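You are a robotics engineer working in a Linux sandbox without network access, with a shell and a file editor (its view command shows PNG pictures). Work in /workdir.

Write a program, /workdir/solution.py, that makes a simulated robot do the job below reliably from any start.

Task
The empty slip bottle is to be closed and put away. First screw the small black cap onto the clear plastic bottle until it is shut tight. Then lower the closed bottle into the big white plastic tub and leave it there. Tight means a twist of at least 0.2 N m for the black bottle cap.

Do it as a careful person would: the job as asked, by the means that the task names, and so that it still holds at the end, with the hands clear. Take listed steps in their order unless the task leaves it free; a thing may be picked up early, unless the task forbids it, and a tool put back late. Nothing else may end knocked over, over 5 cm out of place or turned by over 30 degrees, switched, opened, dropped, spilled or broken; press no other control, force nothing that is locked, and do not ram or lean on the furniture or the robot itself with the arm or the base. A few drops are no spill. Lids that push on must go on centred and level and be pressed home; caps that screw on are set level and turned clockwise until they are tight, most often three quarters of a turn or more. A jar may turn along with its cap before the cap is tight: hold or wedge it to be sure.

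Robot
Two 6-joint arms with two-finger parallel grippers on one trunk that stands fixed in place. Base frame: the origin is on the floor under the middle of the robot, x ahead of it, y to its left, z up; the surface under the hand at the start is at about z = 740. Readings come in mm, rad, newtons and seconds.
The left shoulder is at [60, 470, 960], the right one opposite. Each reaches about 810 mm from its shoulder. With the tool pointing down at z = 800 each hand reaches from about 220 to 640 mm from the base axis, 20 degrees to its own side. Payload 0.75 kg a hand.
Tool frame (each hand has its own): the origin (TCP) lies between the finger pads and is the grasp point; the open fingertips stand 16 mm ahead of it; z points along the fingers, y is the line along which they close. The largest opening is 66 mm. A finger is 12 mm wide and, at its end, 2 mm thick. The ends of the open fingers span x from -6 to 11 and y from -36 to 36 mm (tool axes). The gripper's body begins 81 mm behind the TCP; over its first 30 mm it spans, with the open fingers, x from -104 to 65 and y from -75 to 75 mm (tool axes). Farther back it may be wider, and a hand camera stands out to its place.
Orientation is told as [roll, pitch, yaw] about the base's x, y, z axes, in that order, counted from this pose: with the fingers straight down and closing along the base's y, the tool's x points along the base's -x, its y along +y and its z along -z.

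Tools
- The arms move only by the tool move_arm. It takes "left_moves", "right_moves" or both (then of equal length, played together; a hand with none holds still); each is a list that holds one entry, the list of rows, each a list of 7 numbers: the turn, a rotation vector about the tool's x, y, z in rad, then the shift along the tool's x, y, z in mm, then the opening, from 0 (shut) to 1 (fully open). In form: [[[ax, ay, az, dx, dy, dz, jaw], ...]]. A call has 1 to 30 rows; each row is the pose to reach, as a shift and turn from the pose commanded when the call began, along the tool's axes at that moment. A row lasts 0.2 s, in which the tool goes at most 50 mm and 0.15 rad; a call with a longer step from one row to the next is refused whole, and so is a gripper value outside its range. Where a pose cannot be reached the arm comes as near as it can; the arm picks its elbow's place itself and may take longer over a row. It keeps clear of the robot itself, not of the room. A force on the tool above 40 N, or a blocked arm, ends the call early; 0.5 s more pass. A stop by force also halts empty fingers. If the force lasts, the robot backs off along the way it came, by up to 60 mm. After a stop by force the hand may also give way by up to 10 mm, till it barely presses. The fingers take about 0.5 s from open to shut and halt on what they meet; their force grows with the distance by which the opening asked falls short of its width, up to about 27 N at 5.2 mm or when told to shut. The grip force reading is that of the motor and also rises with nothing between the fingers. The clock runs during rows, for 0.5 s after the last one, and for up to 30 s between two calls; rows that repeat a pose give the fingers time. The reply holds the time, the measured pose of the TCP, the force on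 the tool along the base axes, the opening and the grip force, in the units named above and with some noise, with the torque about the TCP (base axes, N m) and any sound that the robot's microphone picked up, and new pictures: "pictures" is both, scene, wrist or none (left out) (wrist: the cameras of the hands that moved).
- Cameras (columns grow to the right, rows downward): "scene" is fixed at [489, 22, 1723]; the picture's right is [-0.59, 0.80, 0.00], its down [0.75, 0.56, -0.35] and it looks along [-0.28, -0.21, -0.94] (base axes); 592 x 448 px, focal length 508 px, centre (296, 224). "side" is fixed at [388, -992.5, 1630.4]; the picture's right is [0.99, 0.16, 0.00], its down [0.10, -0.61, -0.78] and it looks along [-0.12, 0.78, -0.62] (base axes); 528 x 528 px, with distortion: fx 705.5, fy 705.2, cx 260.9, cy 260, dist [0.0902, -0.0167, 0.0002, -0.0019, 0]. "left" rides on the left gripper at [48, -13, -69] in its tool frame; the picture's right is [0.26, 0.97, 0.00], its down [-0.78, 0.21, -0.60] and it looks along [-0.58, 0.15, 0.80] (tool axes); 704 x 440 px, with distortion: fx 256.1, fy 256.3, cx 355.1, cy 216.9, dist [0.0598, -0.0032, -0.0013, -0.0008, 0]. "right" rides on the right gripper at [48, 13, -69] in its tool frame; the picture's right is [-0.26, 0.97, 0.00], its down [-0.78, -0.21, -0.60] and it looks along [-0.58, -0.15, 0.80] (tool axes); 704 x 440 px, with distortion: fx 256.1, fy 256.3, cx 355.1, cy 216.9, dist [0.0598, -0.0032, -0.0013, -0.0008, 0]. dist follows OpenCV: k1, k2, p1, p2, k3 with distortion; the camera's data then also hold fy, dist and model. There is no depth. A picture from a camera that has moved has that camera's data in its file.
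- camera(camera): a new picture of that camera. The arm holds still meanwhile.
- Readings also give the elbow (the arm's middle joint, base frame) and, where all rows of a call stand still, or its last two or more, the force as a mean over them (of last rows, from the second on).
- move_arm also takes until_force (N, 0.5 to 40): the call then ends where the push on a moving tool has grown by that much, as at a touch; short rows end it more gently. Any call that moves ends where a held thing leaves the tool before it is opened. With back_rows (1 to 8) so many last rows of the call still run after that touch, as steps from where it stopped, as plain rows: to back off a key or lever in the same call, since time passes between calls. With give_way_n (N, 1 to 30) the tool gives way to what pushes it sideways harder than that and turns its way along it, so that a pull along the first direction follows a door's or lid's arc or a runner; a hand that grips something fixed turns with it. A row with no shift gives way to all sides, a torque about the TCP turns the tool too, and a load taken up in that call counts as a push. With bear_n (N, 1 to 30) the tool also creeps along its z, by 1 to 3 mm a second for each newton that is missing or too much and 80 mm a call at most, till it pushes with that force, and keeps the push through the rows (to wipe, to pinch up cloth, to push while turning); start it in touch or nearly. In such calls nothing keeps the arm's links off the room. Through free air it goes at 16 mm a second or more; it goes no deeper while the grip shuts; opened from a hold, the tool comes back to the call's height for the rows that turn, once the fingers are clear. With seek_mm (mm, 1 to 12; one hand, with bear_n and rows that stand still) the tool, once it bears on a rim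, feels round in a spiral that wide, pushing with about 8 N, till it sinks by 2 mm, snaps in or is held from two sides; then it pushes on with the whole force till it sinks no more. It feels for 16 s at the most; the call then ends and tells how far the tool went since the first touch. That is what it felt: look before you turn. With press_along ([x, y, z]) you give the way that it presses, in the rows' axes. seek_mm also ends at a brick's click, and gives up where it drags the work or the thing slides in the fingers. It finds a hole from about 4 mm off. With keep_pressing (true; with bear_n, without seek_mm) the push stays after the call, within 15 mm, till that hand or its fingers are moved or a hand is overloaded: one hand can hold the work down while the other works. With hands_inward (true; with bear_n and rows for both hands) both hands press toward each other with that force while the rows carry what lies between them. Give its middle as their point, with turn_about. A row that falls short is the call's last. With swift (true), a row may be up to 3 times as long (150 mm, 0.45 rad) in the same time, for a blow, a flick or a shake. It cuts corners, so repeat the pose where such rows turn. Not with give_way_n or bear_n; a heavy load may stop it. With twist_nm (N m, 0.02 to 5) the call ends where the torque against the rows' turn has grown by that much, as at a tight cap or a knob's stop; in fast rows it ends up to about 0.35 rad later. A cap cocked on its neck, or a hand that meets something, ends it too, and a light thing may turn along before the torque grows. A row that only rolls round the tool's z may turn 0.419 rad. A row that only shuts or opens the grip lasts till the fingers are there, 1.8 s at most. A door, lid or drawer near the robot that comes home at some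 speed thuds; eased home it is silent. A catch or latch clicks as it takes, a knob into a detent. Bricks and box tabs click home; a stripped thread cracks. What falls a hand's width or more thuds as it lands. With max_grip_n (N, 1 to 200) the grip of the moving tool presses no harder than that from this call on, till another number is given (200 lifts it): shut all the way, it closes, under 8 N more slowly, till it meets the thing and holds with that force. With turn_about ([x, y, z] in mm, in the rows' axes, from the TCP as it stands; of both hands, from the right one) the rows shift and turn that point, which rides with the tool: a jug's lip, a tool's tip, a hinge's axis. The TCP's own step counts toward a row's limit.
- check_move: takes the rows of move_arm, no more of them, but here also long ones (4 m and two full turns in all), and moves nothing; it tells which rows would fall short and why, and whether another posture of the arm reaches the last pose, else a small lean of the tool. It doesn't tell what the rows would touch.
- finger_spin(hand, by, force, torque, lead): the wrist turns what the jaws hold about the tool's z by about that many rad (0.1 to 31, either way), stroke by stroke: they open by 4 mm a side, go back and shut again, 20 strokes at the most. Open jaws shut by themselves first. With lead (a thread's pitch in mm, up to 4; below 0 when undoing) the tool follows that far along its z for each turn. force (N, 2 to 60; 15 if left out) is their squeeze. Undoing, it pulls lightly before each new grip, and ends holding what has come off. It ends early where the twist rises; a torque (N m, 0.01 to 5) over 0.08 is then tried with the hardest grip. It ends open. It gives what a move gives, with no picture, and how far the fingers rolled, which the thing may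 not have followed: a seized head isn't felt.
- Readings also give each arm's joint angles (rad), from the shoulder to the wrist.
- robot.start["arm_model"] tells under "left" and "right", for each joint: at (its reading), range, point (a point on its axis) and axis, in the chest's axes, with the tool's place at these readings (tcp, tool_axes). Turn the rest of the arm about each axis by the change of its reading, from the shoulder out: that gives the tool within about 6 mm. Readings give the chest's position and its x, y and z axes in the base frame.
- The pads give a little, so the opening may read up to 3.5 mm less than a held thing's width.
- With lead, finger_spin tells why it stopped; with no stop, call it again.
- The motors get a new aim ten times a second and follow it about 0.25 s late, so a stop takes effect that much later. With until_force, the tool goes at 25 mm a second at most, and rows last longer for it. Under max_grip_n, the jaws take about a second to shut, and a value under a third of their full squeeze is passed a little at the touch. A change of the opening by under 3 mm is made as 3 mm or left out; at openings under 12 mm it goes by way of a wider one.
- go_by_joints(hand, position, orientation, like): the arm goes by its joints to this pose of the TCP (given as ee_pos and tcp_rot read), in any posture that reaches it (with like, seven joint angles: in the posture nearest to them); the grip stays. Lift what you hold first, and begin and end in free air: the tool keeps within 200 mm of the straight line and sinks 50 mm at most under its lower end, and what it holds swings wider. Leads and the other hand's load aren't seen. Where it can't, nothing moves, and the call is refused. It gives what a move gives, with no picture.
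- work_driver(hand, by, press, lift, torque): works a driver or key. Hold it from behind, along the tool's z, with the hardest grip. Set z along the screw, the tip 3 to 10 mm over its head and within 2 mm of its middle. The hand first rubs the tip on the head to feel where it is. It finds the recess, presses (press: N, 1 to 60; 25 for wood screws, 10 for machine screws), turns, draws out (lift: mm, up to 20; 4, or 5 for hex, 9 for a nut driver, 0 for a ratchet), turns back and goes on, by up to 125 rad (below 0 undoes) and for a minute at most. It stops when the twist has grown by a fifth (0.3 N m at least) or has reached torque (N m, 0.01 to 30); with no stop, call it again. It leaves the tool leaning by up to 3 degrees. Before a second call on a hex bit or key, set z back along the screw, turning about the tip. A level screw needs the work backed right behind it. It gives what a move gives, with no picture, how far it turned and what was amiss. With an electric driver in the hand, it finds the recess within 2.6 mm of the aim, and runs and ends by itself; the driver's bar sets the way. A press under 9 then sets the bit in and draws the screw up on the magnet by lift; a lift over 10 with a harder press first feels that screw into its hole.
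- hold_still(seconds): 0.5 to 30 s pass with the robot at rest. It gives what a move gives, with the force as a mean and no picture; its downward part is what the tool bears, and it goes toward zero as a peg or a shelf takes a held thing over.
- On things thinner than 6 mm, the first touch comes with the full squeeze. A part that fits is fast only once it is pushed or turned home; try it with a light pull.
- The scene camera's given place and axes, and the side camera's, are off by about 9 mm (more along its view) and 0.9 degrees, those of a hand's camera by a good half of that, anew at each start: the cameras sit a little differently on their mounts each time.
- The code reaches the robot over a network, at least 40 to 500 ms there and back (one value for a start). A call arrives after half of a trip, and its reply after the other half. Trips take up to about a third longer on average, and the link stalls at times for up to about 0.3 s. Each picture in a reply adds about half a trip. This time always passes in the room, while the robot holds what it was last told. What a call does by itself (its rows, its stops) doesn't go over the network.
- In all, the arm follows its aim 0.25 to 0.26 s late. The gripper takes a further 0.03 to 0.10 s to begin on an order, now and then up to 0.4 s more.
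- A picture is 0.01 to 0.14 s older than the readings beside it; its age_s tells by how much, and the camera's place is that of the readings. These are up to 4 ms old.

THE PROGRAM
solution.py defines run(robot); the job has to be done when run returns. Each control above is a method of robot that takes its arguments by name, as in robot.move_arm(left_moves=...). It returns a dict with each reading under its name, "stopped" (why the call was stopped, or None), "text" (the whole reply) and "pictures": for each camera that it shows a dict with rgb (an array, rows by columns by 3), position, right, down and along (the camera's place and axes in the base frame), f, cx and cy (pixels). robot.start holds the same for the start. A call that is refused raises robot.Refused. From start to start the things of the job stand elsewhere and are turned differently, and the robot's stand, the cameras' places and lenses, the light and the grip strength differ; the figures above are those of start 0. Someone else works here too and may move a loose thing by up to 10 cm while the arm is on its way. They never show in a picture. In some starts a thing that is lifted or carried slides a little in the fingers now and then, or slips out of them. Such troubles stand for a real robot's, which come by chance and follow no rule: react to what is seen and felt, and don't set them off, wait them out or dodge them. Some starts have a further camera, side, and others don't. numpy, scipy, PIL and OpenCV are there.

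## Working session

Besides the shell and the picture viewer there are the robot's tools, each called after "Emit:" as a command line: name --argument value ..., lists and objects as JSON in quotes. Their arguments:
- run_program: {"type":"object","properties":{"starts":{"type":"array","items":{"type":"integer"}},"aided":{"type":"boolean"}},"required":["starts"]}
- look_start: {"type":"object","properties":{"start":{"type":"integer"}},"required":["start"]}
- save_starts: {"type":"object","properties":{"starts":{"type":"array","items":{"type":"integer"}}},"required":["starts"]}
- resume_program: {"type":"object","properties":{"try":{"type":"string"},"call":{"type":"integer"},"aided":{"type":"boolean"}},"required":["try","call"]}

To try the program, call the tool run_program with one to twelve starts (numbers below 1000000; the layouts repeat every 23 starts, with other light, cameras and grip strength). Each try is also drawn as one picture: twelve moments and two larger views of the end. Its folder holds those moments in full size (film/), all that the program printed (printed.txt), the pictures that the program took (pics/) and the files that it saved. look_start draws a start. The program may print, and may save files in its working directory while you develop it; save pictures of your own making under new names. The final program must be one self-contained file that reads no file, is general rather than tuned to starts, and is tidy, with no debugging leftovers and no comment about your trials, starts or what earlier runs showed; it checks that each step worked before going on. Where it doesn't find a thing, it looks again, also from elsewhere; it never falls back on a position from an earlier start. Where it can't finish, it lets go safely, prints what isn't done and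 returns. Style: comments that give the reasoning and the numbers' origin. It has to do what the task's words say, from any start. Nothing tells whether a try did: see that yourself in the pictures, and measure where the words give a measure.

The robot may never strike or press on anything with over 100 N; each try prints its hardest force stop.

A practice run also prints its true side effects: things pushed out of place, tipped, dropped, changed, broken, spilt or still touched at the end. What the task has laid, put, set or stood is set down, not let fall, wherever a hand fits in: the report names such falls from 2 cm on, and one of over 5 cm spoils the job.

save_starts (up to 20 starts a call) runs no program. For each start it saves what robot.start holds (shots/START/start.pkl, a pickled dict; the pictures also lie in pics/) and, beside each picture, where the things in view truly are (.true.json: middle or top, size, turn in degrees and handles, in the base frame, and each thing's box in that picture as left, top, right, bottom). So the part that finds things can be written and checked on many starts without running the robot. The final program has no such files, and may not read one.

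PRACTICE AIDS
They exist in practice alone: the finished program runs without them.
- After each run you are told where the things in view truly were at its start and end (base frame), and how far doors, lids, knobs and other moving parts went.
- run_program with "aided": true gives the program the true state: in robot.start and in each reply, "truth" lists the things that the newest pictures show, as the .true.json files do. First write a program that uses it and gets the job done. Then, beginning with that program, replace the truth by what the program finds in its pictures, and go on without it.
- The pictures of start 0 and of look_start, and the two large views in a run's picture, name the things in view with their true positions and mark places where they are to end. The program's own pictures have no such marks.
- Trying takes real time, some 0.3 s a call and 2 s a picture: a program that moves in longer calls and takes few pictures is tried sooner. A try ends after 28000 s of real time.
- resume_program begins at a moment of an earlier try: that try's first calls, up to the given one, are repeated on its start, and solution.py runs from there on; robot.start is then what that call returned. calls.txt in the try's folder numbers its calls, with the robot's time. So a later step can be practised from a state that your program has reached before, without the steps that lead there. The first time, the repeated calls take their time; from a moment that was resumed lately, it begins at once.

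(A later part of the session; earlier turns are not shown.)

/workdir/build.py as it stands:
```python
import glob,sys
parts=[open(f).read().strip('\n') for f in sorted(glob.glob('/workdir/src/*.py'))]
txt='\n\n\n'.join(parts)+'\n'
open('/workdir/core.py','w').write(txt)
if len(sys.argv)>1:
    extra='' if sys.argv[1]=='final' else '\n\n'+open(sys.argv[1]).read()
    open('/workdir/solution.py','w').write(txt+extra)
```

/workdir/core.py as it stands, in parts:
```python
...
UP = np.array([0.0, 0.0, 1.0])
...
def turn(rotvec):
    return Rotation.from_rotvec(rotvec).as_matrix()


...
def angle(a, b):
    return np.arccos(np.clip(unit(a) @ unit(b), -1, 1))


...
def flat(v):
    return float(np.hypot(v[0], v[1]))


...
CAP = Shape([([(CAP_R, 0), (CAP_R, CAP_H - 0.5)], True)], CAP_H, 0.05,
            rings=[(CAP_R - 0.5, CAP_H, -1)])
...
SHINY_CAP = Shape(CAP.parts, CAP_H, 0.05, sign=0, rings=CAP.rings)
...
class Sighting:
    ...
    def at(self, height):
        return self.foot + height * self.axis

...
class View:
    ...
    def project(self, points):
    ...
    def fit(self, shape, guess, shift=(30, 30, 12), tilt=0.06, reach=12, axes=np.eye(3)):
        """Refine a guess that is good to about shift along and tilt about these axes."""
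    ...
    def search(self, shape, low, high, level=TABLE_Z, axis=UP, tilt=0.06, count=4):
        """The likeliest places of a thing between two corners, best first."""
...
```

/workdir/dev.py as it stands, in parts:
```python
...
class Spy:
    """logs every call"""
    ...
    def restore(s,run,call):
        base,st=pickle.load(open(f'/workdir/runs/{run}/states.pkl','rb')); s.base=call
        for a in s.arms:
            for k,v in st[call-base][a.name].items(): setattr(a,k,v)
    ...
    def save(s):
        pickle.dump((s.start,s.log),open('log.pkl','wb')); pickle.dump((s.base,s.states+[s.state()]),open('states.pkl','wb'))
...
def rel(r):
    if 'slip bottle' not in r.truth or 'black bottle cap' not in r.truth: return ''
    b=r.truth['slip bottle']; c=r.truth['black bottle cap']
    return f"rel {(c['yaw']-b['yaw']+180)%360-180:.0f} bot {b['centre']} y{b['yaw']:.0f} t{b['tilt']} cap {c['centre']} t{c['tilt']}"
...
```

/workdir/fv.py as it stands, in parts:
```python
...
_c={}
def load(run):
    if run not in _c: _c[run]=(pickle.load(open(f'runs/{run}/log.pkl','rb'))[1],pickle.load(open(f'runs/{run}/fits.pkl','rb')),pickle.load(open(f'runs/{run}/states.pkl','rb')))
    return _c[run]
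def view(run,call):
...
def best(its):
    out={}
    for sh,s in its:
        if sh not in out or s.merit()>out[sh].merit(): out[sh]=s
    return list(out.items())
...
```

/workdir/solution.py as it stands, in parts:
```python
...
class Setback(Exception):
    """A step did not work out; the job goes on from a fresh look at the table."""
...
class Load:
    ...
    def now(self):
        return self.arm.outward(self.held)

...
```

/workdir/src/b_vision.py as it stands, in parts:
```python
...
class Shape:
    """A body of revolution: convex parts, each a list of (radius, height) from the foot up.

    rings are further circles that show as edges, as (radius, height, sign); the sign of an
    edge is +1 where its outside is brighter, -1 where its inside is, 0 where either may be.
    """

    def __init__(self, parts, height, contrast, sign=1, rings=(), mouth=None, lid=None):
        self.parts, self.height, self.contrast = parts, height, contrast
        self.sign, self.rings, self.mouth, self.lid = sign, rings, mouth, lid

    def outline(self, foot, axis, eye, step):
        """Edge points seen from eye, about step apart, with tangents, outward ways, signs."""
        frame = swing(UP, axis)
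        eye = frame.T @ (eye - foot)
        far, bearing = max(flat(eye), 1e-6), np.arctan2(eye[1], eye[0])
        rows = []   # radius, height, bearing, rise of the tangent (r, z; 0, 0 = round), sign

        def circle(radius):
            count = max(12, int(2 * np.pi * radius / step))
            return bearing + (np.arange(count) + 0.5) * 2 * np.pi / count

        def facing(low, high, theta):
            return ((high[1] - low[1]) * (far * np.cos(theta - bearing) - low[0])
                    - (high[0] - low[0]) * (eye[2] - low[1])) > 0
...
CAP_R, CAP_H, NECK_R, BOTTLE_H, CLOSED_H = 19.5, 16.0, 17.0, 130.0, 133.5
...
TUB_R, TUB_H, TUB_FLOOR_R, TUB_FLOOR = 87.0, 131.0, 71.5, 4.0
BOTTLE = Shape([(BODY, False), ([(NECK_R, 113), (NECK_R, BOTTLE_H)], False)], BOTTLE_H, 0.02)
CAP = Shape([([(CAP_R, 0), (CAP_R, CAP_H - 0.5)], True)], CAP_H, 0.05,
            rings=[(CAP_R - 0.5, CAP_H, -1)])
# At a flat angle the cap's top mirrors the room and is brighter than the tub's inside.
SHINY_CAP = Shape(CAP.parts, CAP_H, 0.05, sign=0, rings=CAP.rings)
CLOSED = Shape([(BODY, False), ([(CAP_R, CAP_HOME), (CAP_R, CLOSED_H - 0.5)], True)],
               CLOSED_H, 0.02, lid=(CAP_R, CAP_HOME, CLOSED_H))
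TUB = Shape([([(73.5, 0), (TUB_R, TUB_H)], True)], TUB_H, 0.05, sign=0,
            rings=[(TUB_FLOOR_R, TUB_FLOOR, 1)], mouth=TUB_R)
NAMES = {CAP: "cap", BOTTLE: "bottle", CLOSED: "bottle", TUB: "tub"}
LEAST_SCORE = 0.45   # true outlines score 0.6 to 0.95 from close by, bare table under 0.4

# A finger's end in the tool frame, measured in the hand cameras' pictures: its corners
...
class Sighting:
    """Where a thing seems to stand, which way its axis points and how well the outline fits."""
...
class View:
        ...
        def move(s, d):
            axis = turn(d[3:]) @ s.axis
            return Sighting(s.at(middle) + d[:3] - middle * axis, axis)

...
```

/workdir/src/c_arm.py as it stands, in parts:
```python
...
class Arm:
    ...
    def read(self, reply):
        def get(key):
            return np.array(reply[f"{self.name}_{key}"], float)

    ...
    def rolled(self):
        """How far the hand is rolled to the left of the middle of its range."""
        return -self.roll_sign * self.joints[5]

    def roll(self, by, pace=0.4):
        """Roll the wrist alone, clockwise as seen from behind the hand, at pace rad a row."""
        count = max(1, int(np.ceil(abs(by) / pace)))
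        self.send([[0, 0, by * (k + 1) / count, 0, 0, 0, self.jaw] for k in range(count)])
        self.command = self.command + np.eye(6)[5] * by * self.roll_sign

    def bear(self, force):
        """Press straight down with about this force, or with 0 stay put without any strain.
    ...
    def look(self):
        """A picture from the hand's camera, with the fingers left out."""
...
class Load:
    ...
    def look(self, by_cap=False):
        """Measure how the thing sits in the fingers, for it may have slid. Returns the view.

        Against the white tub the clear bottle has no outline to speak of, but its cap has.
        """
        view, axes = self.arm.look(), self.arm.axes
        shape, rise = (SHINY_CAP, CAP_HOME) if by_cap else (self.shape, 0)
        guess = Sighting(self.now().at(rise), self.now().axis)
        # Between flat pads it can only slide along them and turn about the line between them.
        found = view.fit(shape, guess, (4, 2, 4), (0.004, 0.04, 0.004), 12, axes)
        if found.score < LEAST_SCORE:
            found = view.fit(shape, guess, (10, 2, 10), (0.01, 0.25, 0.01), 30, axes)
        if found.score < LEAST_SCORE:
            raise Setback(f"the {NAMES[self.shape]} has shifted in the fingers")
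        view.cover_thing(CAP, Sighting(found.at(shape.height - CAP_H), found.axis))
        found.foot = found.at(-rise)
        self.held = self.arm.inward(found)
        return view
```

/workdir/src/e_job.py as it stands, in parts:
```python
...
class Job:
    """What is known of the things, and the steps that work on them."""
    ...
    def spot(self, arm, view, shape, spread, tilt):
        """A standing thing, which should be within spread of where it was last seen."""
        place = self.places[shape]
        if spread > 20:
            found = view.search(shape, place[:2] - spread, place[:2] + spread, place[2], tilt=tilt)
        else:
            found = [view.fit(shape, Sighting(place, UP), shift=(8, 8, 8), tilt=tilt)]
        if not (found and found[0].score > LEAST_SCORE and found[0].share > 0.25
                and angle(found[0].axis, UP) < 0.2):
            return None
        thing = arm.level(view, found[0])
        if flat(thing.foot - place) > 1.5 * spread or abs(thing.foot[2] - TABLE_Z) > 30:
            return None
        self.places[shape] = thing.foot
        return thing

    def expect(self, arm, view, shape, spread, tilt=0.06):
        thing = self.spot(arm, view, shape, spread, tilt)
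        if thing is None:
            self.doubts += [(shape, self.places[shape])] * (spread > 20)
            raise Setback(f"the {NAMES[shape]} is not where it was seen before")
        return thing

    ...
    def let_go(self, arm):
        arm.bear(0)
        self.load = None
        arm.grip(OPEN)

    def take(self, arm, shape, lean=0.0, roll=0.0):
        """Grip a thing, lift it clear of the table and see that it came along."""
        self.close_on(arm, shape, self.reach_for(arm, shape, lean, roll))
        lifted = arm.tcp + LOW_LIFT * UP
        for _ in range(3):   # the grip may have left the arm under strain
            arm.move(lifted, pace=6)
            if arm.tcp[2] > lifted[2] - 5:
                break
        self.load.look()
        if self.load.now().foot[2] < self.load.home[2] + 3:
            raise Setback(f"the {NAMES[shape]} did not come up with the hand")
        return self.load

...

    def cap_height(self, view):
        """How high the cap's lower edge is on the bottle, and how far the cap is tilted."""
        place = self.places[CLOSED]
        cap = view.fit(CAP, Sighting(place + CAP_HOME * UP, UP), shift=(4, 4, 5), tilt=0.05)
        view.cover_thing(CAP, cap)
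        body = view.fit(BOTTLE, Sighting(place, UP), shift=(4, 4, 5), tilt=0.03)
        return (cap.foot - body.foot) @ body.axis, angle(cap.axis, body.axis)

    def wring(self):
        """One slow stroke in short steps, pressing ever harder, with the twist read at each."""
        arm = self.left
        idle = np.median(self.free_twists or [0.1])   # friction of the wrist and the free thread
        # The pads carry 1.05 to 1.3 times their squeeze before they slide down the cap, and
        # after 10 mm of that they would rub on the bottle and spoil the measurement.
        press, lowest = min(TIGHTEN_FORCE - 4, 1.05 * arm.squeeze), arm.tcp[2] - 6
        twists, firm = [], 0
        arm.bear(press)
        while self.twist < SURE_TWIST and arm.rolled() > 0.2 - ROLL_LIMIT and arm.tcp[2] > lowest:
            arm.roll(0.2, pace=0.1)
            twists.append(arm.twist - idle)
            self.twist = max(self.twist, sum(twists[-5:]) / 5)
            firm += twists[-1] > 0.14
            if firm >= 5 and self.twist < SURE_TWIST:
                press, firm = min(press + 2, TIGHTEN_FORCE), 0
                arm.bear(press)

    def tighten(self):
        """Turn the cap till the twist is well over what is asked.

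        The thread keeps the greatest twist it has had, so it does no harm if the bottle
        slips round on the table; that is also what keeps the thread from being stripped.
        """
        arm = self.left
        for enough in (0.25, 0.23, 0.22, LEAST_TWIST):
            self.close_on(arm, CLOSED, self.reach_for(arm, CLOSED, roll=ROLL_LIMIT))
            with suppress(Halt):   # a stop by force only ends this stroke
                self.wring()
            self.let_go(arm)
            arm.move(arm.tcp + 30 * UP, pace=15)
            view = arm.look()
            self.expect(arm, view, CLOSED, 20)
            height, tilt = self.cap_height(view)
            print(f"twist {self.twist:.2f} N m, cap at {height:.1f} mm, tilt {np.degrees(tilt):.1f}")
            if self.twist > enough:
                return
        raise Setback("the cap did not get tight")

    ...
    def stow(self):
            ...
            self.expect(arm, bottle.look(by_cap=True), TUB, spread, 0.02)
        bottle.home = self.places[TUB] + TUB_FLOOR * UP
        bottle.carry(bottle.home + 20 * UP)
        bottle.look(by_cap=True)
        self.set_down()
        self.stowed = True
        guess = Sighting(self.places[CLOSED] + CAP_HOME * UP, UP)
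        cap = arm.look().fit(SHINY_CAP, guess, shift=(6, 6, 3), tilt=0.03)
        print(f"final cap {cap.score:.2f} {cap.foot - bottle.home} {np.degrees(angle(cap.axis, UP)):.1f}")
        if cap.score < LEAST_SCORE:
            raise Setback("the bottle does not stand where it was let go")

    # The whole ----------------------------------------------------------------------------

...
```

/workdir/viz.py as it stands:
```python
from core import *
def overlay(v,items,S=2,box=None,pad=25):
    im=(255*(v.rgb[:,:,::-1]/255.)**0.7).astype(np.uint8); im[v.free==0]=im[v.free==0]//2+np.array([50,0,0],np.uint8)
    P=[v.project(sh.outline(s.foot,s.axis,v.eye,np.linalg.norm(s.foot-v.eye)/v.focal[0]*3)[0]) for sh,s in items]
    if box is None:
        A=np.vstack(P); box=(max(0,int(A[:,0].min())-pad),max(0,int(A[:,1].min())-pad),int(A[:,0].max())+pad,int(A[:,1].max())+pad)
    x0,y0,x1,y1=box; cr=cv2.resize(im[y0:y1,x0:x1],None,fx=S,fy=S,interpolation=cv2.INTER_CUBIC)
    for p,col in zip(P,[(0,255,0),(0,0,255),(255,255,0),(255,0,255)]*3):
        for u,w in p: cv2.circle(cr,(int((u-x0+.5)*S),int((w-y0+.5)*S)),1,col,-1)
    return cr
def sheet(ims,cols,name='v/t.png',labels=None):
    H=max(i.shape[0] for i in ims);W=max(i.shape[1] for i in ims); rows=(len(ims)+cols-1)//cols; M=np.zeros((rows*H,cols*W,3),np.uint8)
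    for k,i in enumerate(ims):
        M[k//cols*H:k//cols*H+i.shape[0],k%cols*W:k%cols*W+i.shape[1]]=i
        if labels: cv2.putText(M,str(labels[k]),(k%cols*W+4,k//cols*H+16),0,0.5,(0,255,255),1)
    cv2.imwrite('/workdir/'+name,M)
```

View /workdir/v/t.png

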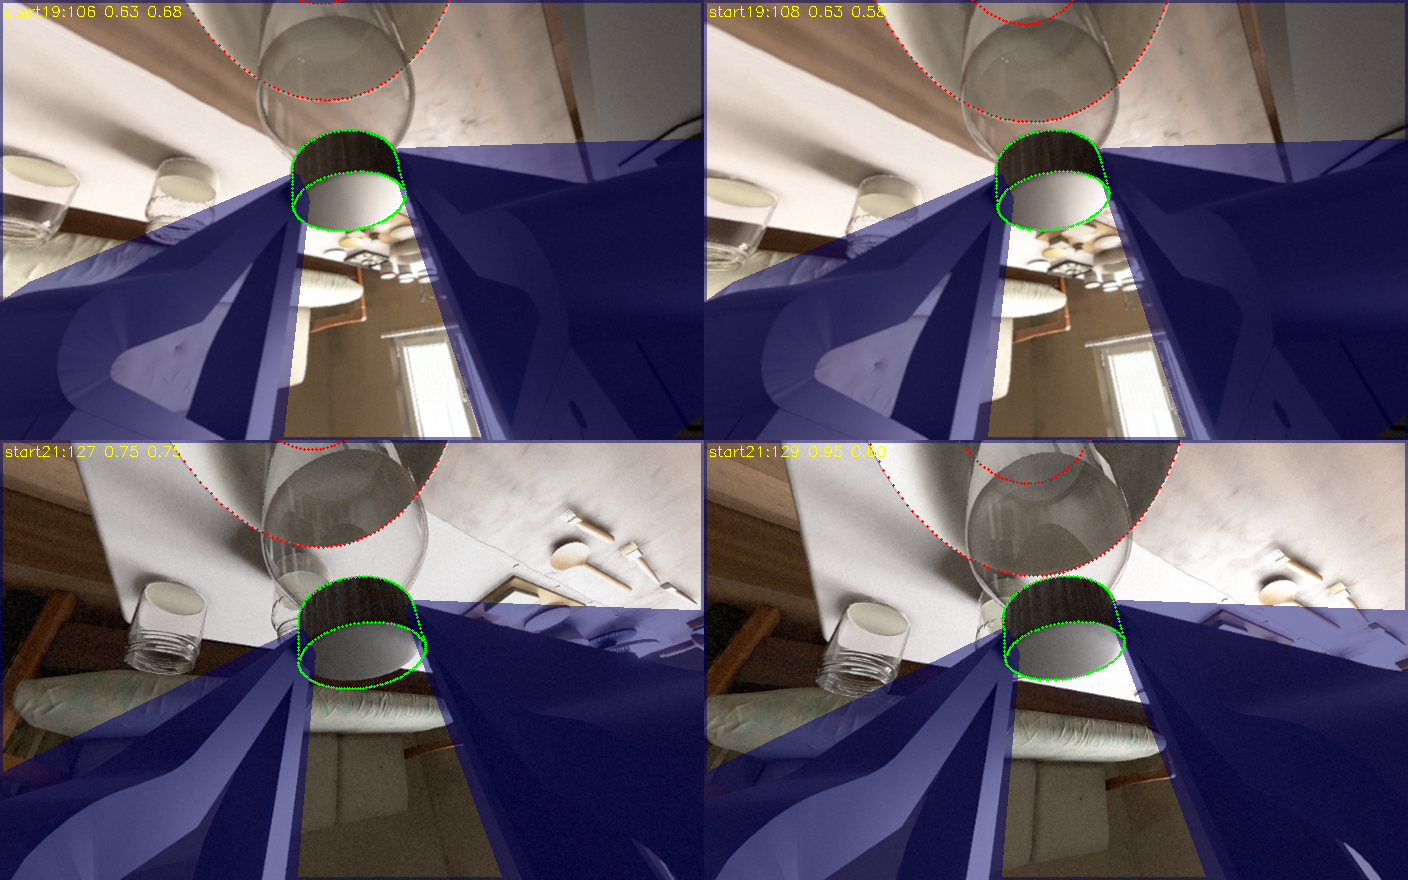

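```bash
cd /workdir && cp -r src old/src_018 && python3 - <<'E'
import re
def sub(f,a,b,n=1):
    s=open(f).read(); assert s.count(a)>=1,(f,a); 
    if n==1: assert s.count(a)==1,(f,a,s.count(a))
    open(f,'w').write(s.replace(a,b))
V='src/b_vision.py'; A='src/c_arm.py'; J='src/e_job.py'
sub(V,'''    edge is +1 where its outside is brighter, -1 where its inside is, 0 where either may be.
    """

    def __init__(self, parts, height, contrast, sign=1, rings=(), mouth=None, lid=None):
        self.parts, self.height, self.contrast = parts, height, contrast
        self.sign, self.rings, self.mouth, self.lid = sign, rings, mouth, lid
''','''    edge is +1 where its outside is brighter, -1 where its inside is, 0 where either may be.
    least is the score and the visible share of an outline that is taken for real: true ones
    score 0.6 to 0.95 from close by, the bare table under 0.4.
    """

    def __init__(self, parts, height, contrast, sign=1, rings=(), mouth=None, lid=None,
                 least=(0.45, 0.25)):
        self.parts, self.height, self.contrast, self.least = parts, height, contrast, least
        self.sign, self.rings, self.mouth, self.lid = sign, rings, mouth, lid

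    def shows(self, sighting):
        return sighting.score > self.least[0] and sighting.share > self.least[1]
''')
sub(V,'''TUB = Shape([([(73.5, 0), (TUB_R, TUB_H)], True)], TUB_H, 0.05, sign=0,
            rings=[(TUB_FLOOR_R, TUB_FLOOR, 1)], mouth=TUB_R)
''','''# Shade blurs the edge of the tub's floor, and a hand above it sees only an arc of its rim.
TUB = Shape([([(73.5, 0), (TUB_R, TUB_H)], True)], TUB_H, 0.05, sign=0,
            rings=[(TUB_FLOOR_R, TUB_FLOOR, 1)], mouth=TUB_R, least=(0.35, 0.15))
''')
sub(V,'LEAST_SCORE = 0.45   # true outlines score 0.6 to 0.95 from close by, bare table under 0.4\n','')
sub(A,'if found.score < LEAST_SCORE:','if not shape.shows(found):',2)
sub(J,'''        if not (found and found[0].score > LEAST_SCORE and found[0].share > 0.25
                and angle(found[0].axis, UP) < 0.2):
''','''        if not (found and shape.shows(found[0]) and angle(found[0].axis, UP) < 0.2):
''')
E
grep -n "LEAST_SCORE" src/*.py; grep -h "load " runs/01[578]_start*/printed.txt | sed -E 's/.*load ([A-Z]+).* s([0-9.]+)\/([0-9.]+).*/\1 \2 \3/' | sort -k1,1 -k2,2n | awk '{n[$1]++; if(!($1 in a)||$2<a[$1])a[$1]=$2; if(!($1 in b)||$3<b[$1])b[$1]=$3} END{for(k in n)print k,n[k],a[k],b[k]}'; grep -h "spot " runs/01[578]_start*/printed.txt | grep -v None | sed -E 's/.*spot ([A-Z]+).* s([0-9.]+)\/([0-9.]+).*/\1 \2 \3/' | awk '{n[$1]++; if(!($1 in a)||$2<a[$1])a[$1]=$2; if(!($1 in b)||$3<b[$1])b[$1]=$3} END{for(k in n)print k,n[k],a[k],b[k]}'; grep -h "^twist" runs/01[578]_start*/printed.txt; cat x_tw.py
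```

```text
src/e_job.py:364:        if cap.score < LEAST_SCORE:
CLO 85 0.60 0.60
CAP 161 0.65 0.68
BOT 30 0.70 0.54
CLO 247 0.65 0.74
TUB 26 0.47 0.26
CAP 117 0.49 1.00
BOT 261 0.54 0.26
twist 0.29 N m, cap at 117.4 mm, tilt 1.8
twist 0.29 N m, cap at 117.4 mm, tilt 1.8
twist 0.28 N m, cap at 117.5 mm, tilt 2.4
twist 0.29 N m, cap at 117.3 mm, tilt 1.9
twist 0.28 N m, cap at 117.3 mm, tilt 1.3
twist 0.25 N m, cap at 118.9 mm, tilt 4.8
twist 0.30 N m, cap at 117.5 mm, tilt 1.6
twist 0.23 N m, cap at 118.4 mm, tilt 2.6
twist 0.23 N m, cap at 117.1 mm, tilt 1.8
twist 0.30 N m, cap at 119.5 mm, tilt 0.2
twist 0.35 N m, cap at 116.9 mm, tilt 2.2
twist 0.13 N m, cap at 117.4 mm, tilt 1.1
twist 0.29 N m, cap at 117.2 mm, tilt 1.5
twist 0.24 N m, cap at 118.0 mm, tilt 3.3
twist 0.26 N m, cap at 118.2 mm, tilt 1.9
twist 0.23 N m, cap at 118.3 mm, tilt 2.2
twist 0.26 N m, cap at 117.9 mm, tilt 2.5
twist 0.28 N m, cap at 121.1 mm, tilt 3.7
twist 0.29 N m, cap at 117.9 mm, tilt 1.8
twist 0.24 N m, cap at 116.8 mm, tilt 1.9
twist 0.27 N m, cap at 116.7 mm, tilt 2.0
twist 0.25 N m, cap at 118.7 mm, tilt 1.8
twist 0.27 N m, cap at 117.7 mm, tilt 1.5
twist 0.24 N m, cap at 118.2 mm, tilt 2.8
twist 0.29 N m, cap at 118.2 mm, tilt 2.3
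twist 0.29 N m, cap at 117.4 mm, tilt 2.1
twist 0.28 N m, cap at 118.2 mm, tilt 2.8
twist 0.30 N m, cap at 118.9 mm, tilt 2.6
twist 0.28 N m, cap at 120.3 mm, tilt 1.3
twist 0.29 N m, cap at 117.7 mm, tilt 1.5
twist 0.25 N m, cap at 117.8 mm, tilt 1.5
twist 0.28 N m, cap at 118.1 mm, tilt 2.5
import sys; sys.path.insert(0,'/workdir')
import dev
from dev import *
dev.KEEP=('command','checks','skew','lens','jaw')
def run(robot):
    r=Spy(robot,0); job=Job(r); r.arms=job.arms; a=job.left
    r.restore('015_start20',55); a.read(robot.start)
    def relang():
        b=r.truth['slip bottle']; c=r.truth['black bottle cap']; return (c['yaw']-b['yaw']+180)%360-180,b['yaw']
    def steps(n,by,lab,pace=.1):
        T=[];F=[];R=[];Y=[];Z=[]
        for _ in range(n):
            a.roll(by,pace=pace); T.append(a.twist); F.append(a.force); q=relang(); R.append(round(q[0])); Y.append(round(q[1])); Z.append(round(float(a.tcp[2]),1))
        F=np.array(F)
        print(lab,'T',np.round(np.array(T)*100).astype(int).tolist(),'mean %.3f'%np.mean(T[1:]),'Fz %.1f'%F[:,2].mean(),'|F|max %.0f'%np.linalg.norm(F,axis=1).max(),'rel',R,'yaw',np.diff(Y).tolist(),'z',Z,'grip',a.squeeze,r.last.get('sound',''))
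    try:
        for f,n in((21,6),(24,4),(27,4),(30,4),(30,4)):
            a.bear(f); steps(n,.2,f'tight{f}')
        a.bear(28); steps(2,.4,'fast',.4)
    except Setback as e: print(e, r.last['text'][-900:])
    r.save()
```

```bash
cd /workdir && for k in CAP BOT CLO; do grep "spot $k" runs/01[578]_start*/printed.txt | grep -v None | sed -E 's/runs\/(.*)\/printed.txt: *\[([0-9]+)\].*spot ([A-Z]+).* s([0-9.]+)\/([0-9.]+).*/\4 \5 \3 \1 \2/' | sort -n | head -6; done; grep "spot .* None" runs/01[578]_start*/printed.txt | cut -c1-80 | awk '{print $1,$2,$5}' | tr '\n' ';' | sed 's/runs\///g; s/\/printed.txt://g'; echo; grep -E "Setback" runs/01[578]_start*/printed.txt | grep -v '!!' | cut -c1-170; grep -n -E "sink|set_cap|run_down|load CAP" runs/018_start26/printed.txt | cut -c1-150
```

```text
0.49 1.00 CAP 017_start25 11
0.50 1.00 CAP 017_start20 11
0.50 1.00 CAP 017_start28 27
0.51 1.00 CAP 017_start33 20
0.52 1.00 CAP 017_start28 37
0.53 1.00 CAP 015_start15 28
0.54 0.26 BOT 015_start17 42
0.56 0.34 BOT 017_start27 12
0.59 0.74 BOT 015_start17 40
0.60 0.29 BOT 017_start27 14
0.61 0.70 BOT 017_start35 14
0.62 0.81 BOT 015_start10 29
0.65 0.77 CLO 015_start21 119
0.66 0.74 CLO 015_start21 103
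0.67 0.75 CLO 017_start33 108
0.69 0.80 CLO 017_start25 111
0.69 0.81 CLO 017_start25 107
0.70 0.75 CLO 015_start19 100
015_start10 [33] BOT;015_start10 [35] BOT;015_start11 [11] BOT;015_start11 [13] BOT;015_start11 [15] BOT;015_start11 [17] BOT;015_start11 [19] BOT;015_start14 [29] BOT;015_start14 [31] BOT;015_start15 [32] BOT;015_start15 [34] BOT;015_start15 [36] BOT;015_start16 [30] BOT;015_start16 [32] BOT;015_start16 [34] BOT;015_start16 [36] BOT;015_start17 [9] BOT;015_start17 [44] BOT;015_start17 [46] BOT;015_start19 [34] BOT;015_start19 [36] BOT;015_start20 [16] BOT;015_start20 [18] BOT;015_start21 [14] BOT;015_start21 [16] BOT;015_start22 [13] BOT;015_start22 [15] BOT;015_start23 [15] BOT;015_start24 [27] BOT;015_start24 [29] BOT;015_start24 [31] BOT;017_start20 [17] BOT;017_start25 [15] BOT;017_start25 [17] BOT;017_start26 [28] BOT;017_start26 [30] BOT;017_start26 [32] BOT;017_start26 [34] BOT;017_start27 [16] BOT;017_start27 [18] BOT;017_start27 [20] BOT;017_start27 [22] BOT;017_start27 [24] BOT;017_start28 [33] BOT;017_start28 [35] BOT;017_start28 [37] BOT;017_start29 [37] BOT;017_start29 [39] BOT;017_start29 [41] BOT;017_start30 [35] BOT;017_start30 [37] BOT;017_start30 [39] BOT;017_start30 [41] BOT;017_start31 [35] BOT;017_start31 [37] BOT;017_start31 [39] BOT;017_start31 [41] BOT;017_start32 [10] BOT;017_start32 [41] BOT;017_start32 [43] BOT;017_start32 [45] BOT;017_start33 [10] BOT;017_start33 [24] BOT;017_start33 [26] BOT;017_start33 [28] BOT;017_start33 [30] BOT;017_start34 [14] BOT;017_start34 [16] BOT;017_start35 [34] BOT;017_start35 [36] BOT;017_start35 [38] BOT;018_start26 [28] BOT;018_start26 [30] BOT;018_start26 [32] BOT;018_start26 [34] BOT;
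runs/015_start17/printed.txt:Setback: the bottle is not where it was seen before
runs/015_start19/printed.txt:Setback: the bottle does not stand where it was let go
runs/015_start21/printed.txt:Setback: the hand did not get round the bottle
runs/015_start21/printed.txt:Setback: the bottle does not stand where it was let go
runs/017_start32/printed.txt:Setback: the bottle is not where it was seen before
runs/017_start33/printed.txt:Setback: the bottle is not where it was seen before
15:  [20] sink True miss [-0.3  1.8  1.8] F [-5.9 -6.8 14.2]
19:[24] t=49.0 set_cap [] {}
32:  [37] load CAP tool [ 0.6  0.3 19.5] tilt [-1.6 -0.8] s0.94/0.76 w38.8
33:  [41] load CAP tool [ 0.7  0.6 19.7] tilt [-1.8  1.5] s0.92/0.75 w38.8
35:  [43] load CAP tool [ 0.7  0.6 19.7] tilt [-1.9  1.4] s0.91/0.75 w38.8
37:  [45] load CAP tool [ 0.6  0.6 19.7] tilt [-2.1  1.3] s0.90/0.75 w38.8
39:  [47] load CAP tool [ 0.7  0.6 19.7] tilt [-2.2  1.3] s0.88/0.75 w38.8
41:  [48] sink True miss [ 0.8 -2.  -0.4] F [  9.1 -13.3  15.8]
43:[49] t=94.5 run_down [] {}
104:  [122] sink True miss [2.2 1.5 1.2] F [-1.2 -0.5 17.9]
```

```bash
cd /workdir && cp core.py core_old.py; OMP_NUM_THREADS=1 python3 - <<'E'
from fv import *
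ims=[];L=[]
for run,c in(('017_start25',11),('017_start20',11),('017_start28',27),('017_start33',20),('017_start28',37),('015_start15',28)):
    v,its=view(run,c); its=[i for i in best(its) if i[0] is CAP]
    s=its[0][1]; f=v.fit(SHINY_CAP,s,shift=(8,8,8),tilt=.01)
    p=v.project(s.at(8)); box=(max(0,int(p[0])-70),max(0,int(p[1])-55),int(p[0])+70,int(p[1])+55)
    ims.append(overlay(v,its,3,box)); L.append(f'{run}:{c} {s.score:.2f} shiny {f.score:.2f}')
sheet(ims,3,labels=L)
E
```

```text
(no output)
```

View /workdir/v/t.png

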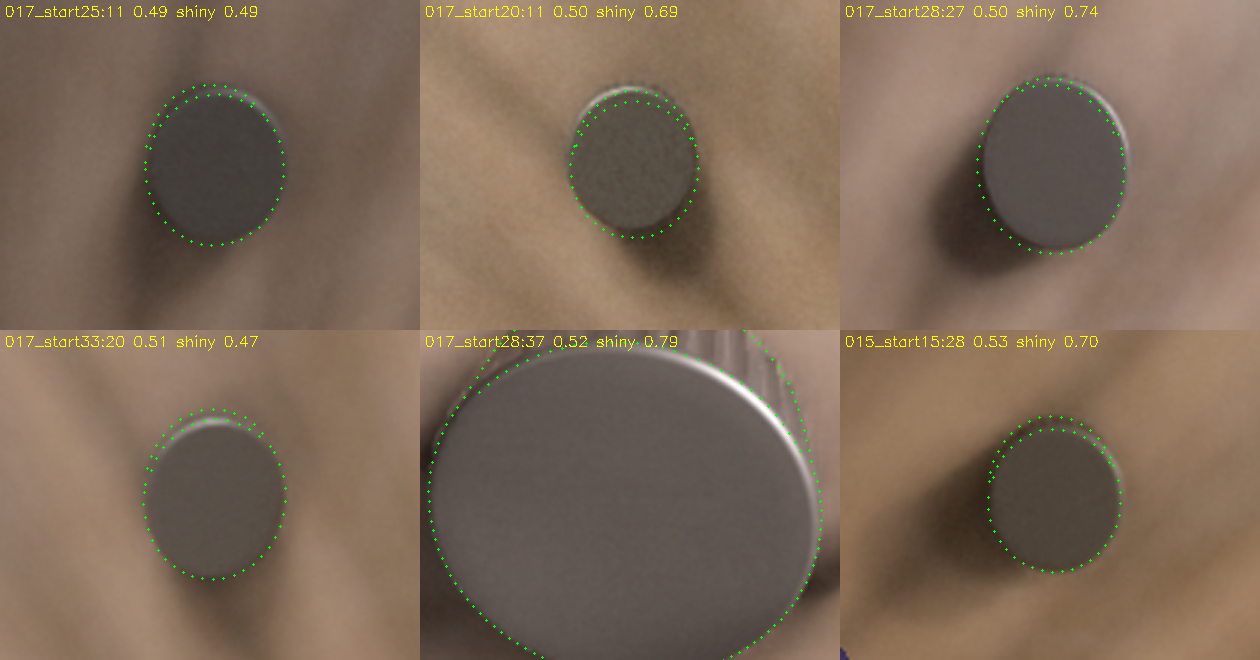

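```bash
cd /workdir && cat > t5.py <<'E'
from fv import *
import glob,re,fv
rows=[]
for d in sorted(glob.glob('runs/017_start*')+glob.glob('runs/015_start1[0-7]')):
    run=d[5:]; k=0
    for l in open(d+'/printed.txt'):
        if 'spot CAP' not in l: continue
        k+=1
        if k>4: break
        c=int(re.search(r'\[(\d+)\]',l).group(1))
        v,its=view(run,c); s=dict(best(its))[CAP]
        r=[]
        for sh in (CAP,SHINY_CAP):
            f=v.fit(sh,s,shift=(8,8,8),tilt=.01); neg=0
            if k==1:
              for dx,dy in((90,0),(-90,0),(0,90),(0,-90)):
                p=s.foot+[dx,dy,0]; n=v.search(sh,p[:2]-45,p[:2]+45,p[2],tilt=.06)
                n=[x for x in n if flat(x.foot-s.foot)>25 and x.share>.25 and angle(x.axis,UP)<.2]
                if n: neg=max(neg,n[0].score)
            r+=[f.score,neg]
        rows.append((k,*r))
    fv._c.clear()
R=np.array(rows); np.set_printoptions(precision=2,linewidth=200)
for k in (1,2,3,4):
    q=R[R[:,0]==k]; print(k,'cap',np.sort(q[:,1])[:8],'shiny',np.sort(q[:,3])[:8])
q=R[R[:,0]==1]; print('neg cap',np.sort(q[:,2])); print('neg shiny',np.sort(q[:,4]))
E
OMP_NUM_THREADS=1 python3 t5.py
```

```text
1 cap [0.48 0.49 0.5  0.5  0.54 0.54 0.55 0.56] shiny [0.47 0.49 0.69 0.7  0.71 0.71 0.72 0.74]
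2 cap [0.6  0.61 0.61 0.62 0.62 0.65 0.65 0.65] shiny [0.64 0.65 0.71 0.77 0.78 0.79 0.81 0.82]
3 cap [0.63 0.66 0.67 0.68 0.68 0.68 0.71 0.74] shiny [0.62 0.69 0.74 0.8  0.81 0.83 0.83 0.83]
4 cap [0.57 0.63 0.67 0.69 0.69 0.69 0.69 0.71] shiny [0.71 0.71 0.76 0.78 0.78 0.79 0.8  0.8 ]
neg cap [0.1  0.13 0.14 0.15 0.17 0.19 0.19 0.22 0.22 0.23 0.24 0.25 0.25 0.27 0.29 0.31 0.39 0.47]
neg shiny [0.18 0.18 0.18 0.19 0.19 0.2  0.2  0.21 0.23 0.24 0.24 0.24 0.25 0.26 0.36 0.37 0.42 0.54]
```

```bash
cd /workdir && python3 - <<'E'
def sub(f,a,b,n=1):
    s=open(f).read(); assert s.count(a)==n,(f,a,s.count(a))
    open(f,'w').write(s.replace(a,b))
V='src/b_vision.py'; A='src/c_arm.py'; J='src/e_job.py'
sub(V,'''CAP = Shape([([(CAP_R, 0), (CAP_R, CAP_H - 0.5)], True)], CAP_H, 0.05,
            rings=[(CAP_R - 0.5, CAP_H, -1)])
''','''# The cap's shadow is as dark as the cap, and hides up to half of its outline.
CAP = Shape([([(CAP_R, 0), (CAP_R, CAP_H - 0.5)], True)], CAP_H, 0.05,
            rings=[(CAP_R - 0.5, CAP_H, -1)], least=(0.33, 0.25))
''')
sub(A,'''        if not shape.shows(found):
            found = view.fit(shape, guess, (10, 2, 10), (0.01, 0.25, 0.01), 30, axes)
        if not shape.shows(found):
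''','''        if found.score < 0.55:   # from so close by, a sound fit scores 0.6 to 0.95
            wider = view.fit(shape, guess, (10, 2, 10), (0.01, 0.25, 0.01), 30, axes)
            found = max(found, wider, key=Sighting.merit)
        if found.score < 0.45:
''')
sub(J,'if cap.score < LEAST_SCORE:','if not SHINY_CAP.shows(cap):')
E
cat > x_cock.py <<'E'
import sys; sys.path.insert(0,'/workdir')
import dev
from dev import *
dev.KEEP=('command','checks','skew','lens','jaw')
def run(robot):
    r=Spy(robot,0); job=Job(r); r.arms=job.arms; a=job.left
    r.restore('018_start26',47); a.read(robot.start)
    def st(l): print(l,f'roll {a.rolled():.2f} T {a.twist:.2f} F {a.force} tcp {a.tcp}',rel(r),r.last.get('sound',''))
    try:
        foot=a.tcp+a.axes@[.7,.6,19.7]; ax0=a.axes
        R=turn(a.axes[:,0]*np.radians(11))
        def pose(dz,rot=0):
            ax=turn(-rot*UP)@R@ax0; return foot+dz*UP-ax@[.7,.6,19.7],ax
        a.move(*pose(0),pace=3); st('tilted')
        a.move(*pose(-12),pace=3,touching=True); st('down')
        a.bear(12); st('bear')
        for k in range(16):
            a.roll(.35,pace=.2); st('')
        job.let_go(a); a.move(a.tcp+30*UP,pace=15); v=a.look(); st('free')
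        job.places[CLOSED]=foot-135*UP
        job.expect(a,v,CLOSED,20); print(job.cap_height(v))
    except Setback as e: print(e, r.last['text'][-600:])
    r.save()
E
python3 build.py x_cock.py
```

```text
(no output)
```

Emit:
resume_program --try "018_start26" --call 47 --aided true

```text
start 26: the program ran to its end; ended at 118 s after 23 calls; force stops 0; side effects: none; picture: runs/019_start26/film.png
truly, at the start (base frame, mm): slip bottle middle [443.0, -17.0, 804.0], turned -27.0 degrees; reclaim tub middle [407.0, -242.0, 805.0], turned 6.0 degrees; black bottle cap middle [360.0, 140.0, 747.0], turned -90.0 degrees; wire scoring tool middle [473.0, 259.0, 746.0], turned -86.0 degrees
truly, at the end (base frame, mm): slip bottle middle [322.0, 15.0, 804.0], turned -21.0 degrees; reclaim tub middle [407.0, -242.0, 805.0], turned 6.0 degrees; black bottle cap middle [322.0, 15.0, 869.0], turned 67.0 degrees; wire scoring tool middle [473.0, 259.0, 746.0], turned -86.0 degrees; wooden spoon middle [512.0, 400.0, 747.0], turned -89.0 degrees; slip jar middle [729.0, -117.0, 806.0], turned -92.0 degrees
, 804.0] y-11 t0 cap [321.0, 11.0, 879.0] t9 
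bear roll 2.86 T -0.12 F [-0.6 -0.7 12.1] tcp [319.8  23.  887.2] rel 38 bot [322.0, 15.0, 804.0] y-11 t0 cap [320.0, 12.0, 877.0] t10 
 roll 2.52 T 0.01 F [-0.4  1.3  9.6] tcp [320.1  25.1 882.2] rel 21 bot [322.0, 15.0, 804.0] y-13 t0 cap [320.0, 14.0, 871.0] t13 
 roll 2.17 T -0.03 F [ 0.4 -0.9 10.8] tcp [320.1  24.9 882. ] rel 1 bot [322.0, 15.0, 804.0] y-14 t0 cap [320.0, 14.0, 871.0] t14 
 roll 1.83 T 0.05 F [ 2.3 -6.7 12.2] tcp [320.4  24.6 882.1] rel -19 bot [322.0, 15.0, 804.0] y-14 t0 cap [320.0, 14.0, 871.0] t15 
 roll 1.48 T 0.08 F [ 5.2 -8.5  9.8] tcp [320.9  24.6 882.3] rel -38 bot [323.0, 15.0, 804.0] y-15 t0 cap [320.0, 14.0, 872.0] t14 
 roll 1.12 T 0.06 F [ 0.7 -2.8 11.4] tcp [320.9  24.5 882.5] rel -57 bot [323.0, 15.0, 804.0] y-16 t0 cap [320.0, 14.0, 872.0] t14 
 roll 0.77 T 0.01 F [-0.1 -0.2 10.5] tcp [320.7  24.7 882.5] rel -77 bot [323.0, 15.0, 804.0] y-16 t0 cap [320.0, 14.0, 872.0] t14 
 roll 0.42 T 0.02 F [-2.1  2.3  8.5] tcp [320.5  24.9 882.2] rel -96 bot [323.0, 15.0, 804.0] y-17 t0 cap [320.0, 15.0, 872.0] t14 
 roll 0.07 T 0.03 F [ 2.6 -5.9  9.7] tcp [320.1  25.4 881.8] rel -115 bot [322.0, 15.0, 805.0] y-18 t0 cap [320.0, 15.0, 871.0] t13 
 roll -0.28 T 0.01 F [ 4.3 -9.8 12.6] tcp [320.2  24.7 881.3] rel -135 bot [322.0, 15.0, 804.0] y-18 t0 cap [320.0, 15.0, 871.0] t12 
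 roll -0.62 T 0.08 F [-1.4  2.3  7.7] tcp [320.1  24.8 881.5] rel -155 bot [322.0, 15.0, 804.0] y-18 t0 cap [320.0, 15.0, 871.0] t11 
 roll -0.98 T -0.03 F [ 0.4 -1.8  9.8] tcp [319.9  24.9 881.4] rel -175 bot [322.0, 15.0, 804.0] y-19 t0 cap [321.0, 15.0, 871.0] t10 
 roll -1.33 T 0.11 F [ 4.4 -7.  10.5] tcp [320.   25.  881.1] rel 166 bot [322.0, 15.0, 804.0] y-20 t0 cap [321.0, 15.0, 871.0] t9 
 roll -1.68 T 0.02 F [-6.7 11.2  5. ] tcp [319.4  25.6 880.4] rel 146 bot [322.0, 15.0, 805.0] y-20 t1 cap [320.0, 15.0, 870.0] t7 
 roll -2.03 T 0.09 F [-0.7  0.9  7.6] tcp [319.9  25.5 880.4] rel 126 bot [322.0, 15.0, 805.0] y-20 t0 cap [321.0, 15.0, 870.0] t6 
 roll -2.38 T 0.09 F [-1.5  1.9  8.5] tcp [320.2  25.6 880.1] rel 108 bot [322.0, 15.0, 805.0] y-21 t0 cap [321.0, 15.0, 870.0] t7 
 roll -2.73 T 0.04 F [-1.1  1.2 10.1] tcp [320.1  25.5 880.2] rel 88 bot [322.0, 15.0, 804.0] y-21 t0 cap [321.0, 14.0, 870.0] t8 
free roll -2.74 T 0.02 F [ 1.4 -1.6 -9.1] tcp [320.8  25.5 909.7] rel 88 bot [322.0, 15.0, 804.0] y-21 t0 cap [322.0, 15.0, 869.0] t0 
(np.float64(121.38595757114872), np.float64(0.03185729099607164))
```

```bash
cd /workdir && python3 - <<'E'
def sub(f,a,b,n=1):
    s=open(f).read(); assert s.count(a)==n,(f,a,s.count(a))
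    open(f,'w').write(s.replace(a,b))
J='src/e_job.py'
s=open(J).read()
i=s.index('    def cap_height'); j=s.index('    def wring'); open(J,'w').write(s[:i]+s[j:])
sub(J,'''            view = arm.look()
            self.expect(arm, view, CLOSED, 20)
            height, tilt = self.cap_height(view)
            print(f"twist {self.twist:.2f} N m, cap at {height:.1f} mm, tilt {np.degrees(tilt):.1f}")
            if self.twist > enough:
''','''            self.expect(arm, arm.look(), CLOSED, 20)
            if self.twist > enough:
                print(f"The cap is tight: it has had a twist of {self.twist:.2f} N m.")
''')
sub(J,'''        print(f"final cap {cap.score:.2f} {cap.foot - bottle.home} {np.degrees(angle(cap.axis, UP)):.1f}")
''','')
sub(J,'''            raise Setback("the bottle does not stand where it was let go")
''','''            raise Setback("the bottle does not stand where it was let go")
        print("The closed bottle stands in the tub.")
''')
sub(J,'''        if self.load.now().foot[2] < self.load.home[2] + 3:
''','''        if self.load.now().foot[2] < self.load.home[2] + 3:
            self.twist = 0.0   # a cap that comes up without its bottle is not tight
''')
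E
python3 build.py final && awk 'length>100{print FILENAME": "FNR": "length}' solution.py; python3 -c "import solution"
```

```text
(no output)
```

Emit:
run_program --starts '[100]'

```text
start 100: the program ran to its end; ended at 289 s after 155 calls; force stops 0; side effects: none; picture: runs/020_start100/film.png
truly, at the start (base frame, mm): slip bottle middle [391.0, -11.0, 804.0], turned -179.0 degrees; reclaim tub middle [410.0, -251.0, 805.0], turned -44.0 degrees; black bottle cap middle [410.0, 90.0, 747.0], turned -90.0 degrees; wire scoring tool middle [523.0, 209.0, 746.0], turned -86.0 degrees
truly, at the end (base frame, mm): slip bottle middle [409.0, -251.0, 808.0], turned -66.0 degrees; reclaim tub middle [410.0, -251.0, 805.0], turned -44.0 degrees; black bottle cap middle [409.0, -251.0, 869.0], turned -179.0 degrees; slip brush middle [518.0, 420.0, 746.0], turned -93.0 degrees
The cap is tight: it has had a twist of 0.26 N m.
The closed bottle stands in the tub.
```

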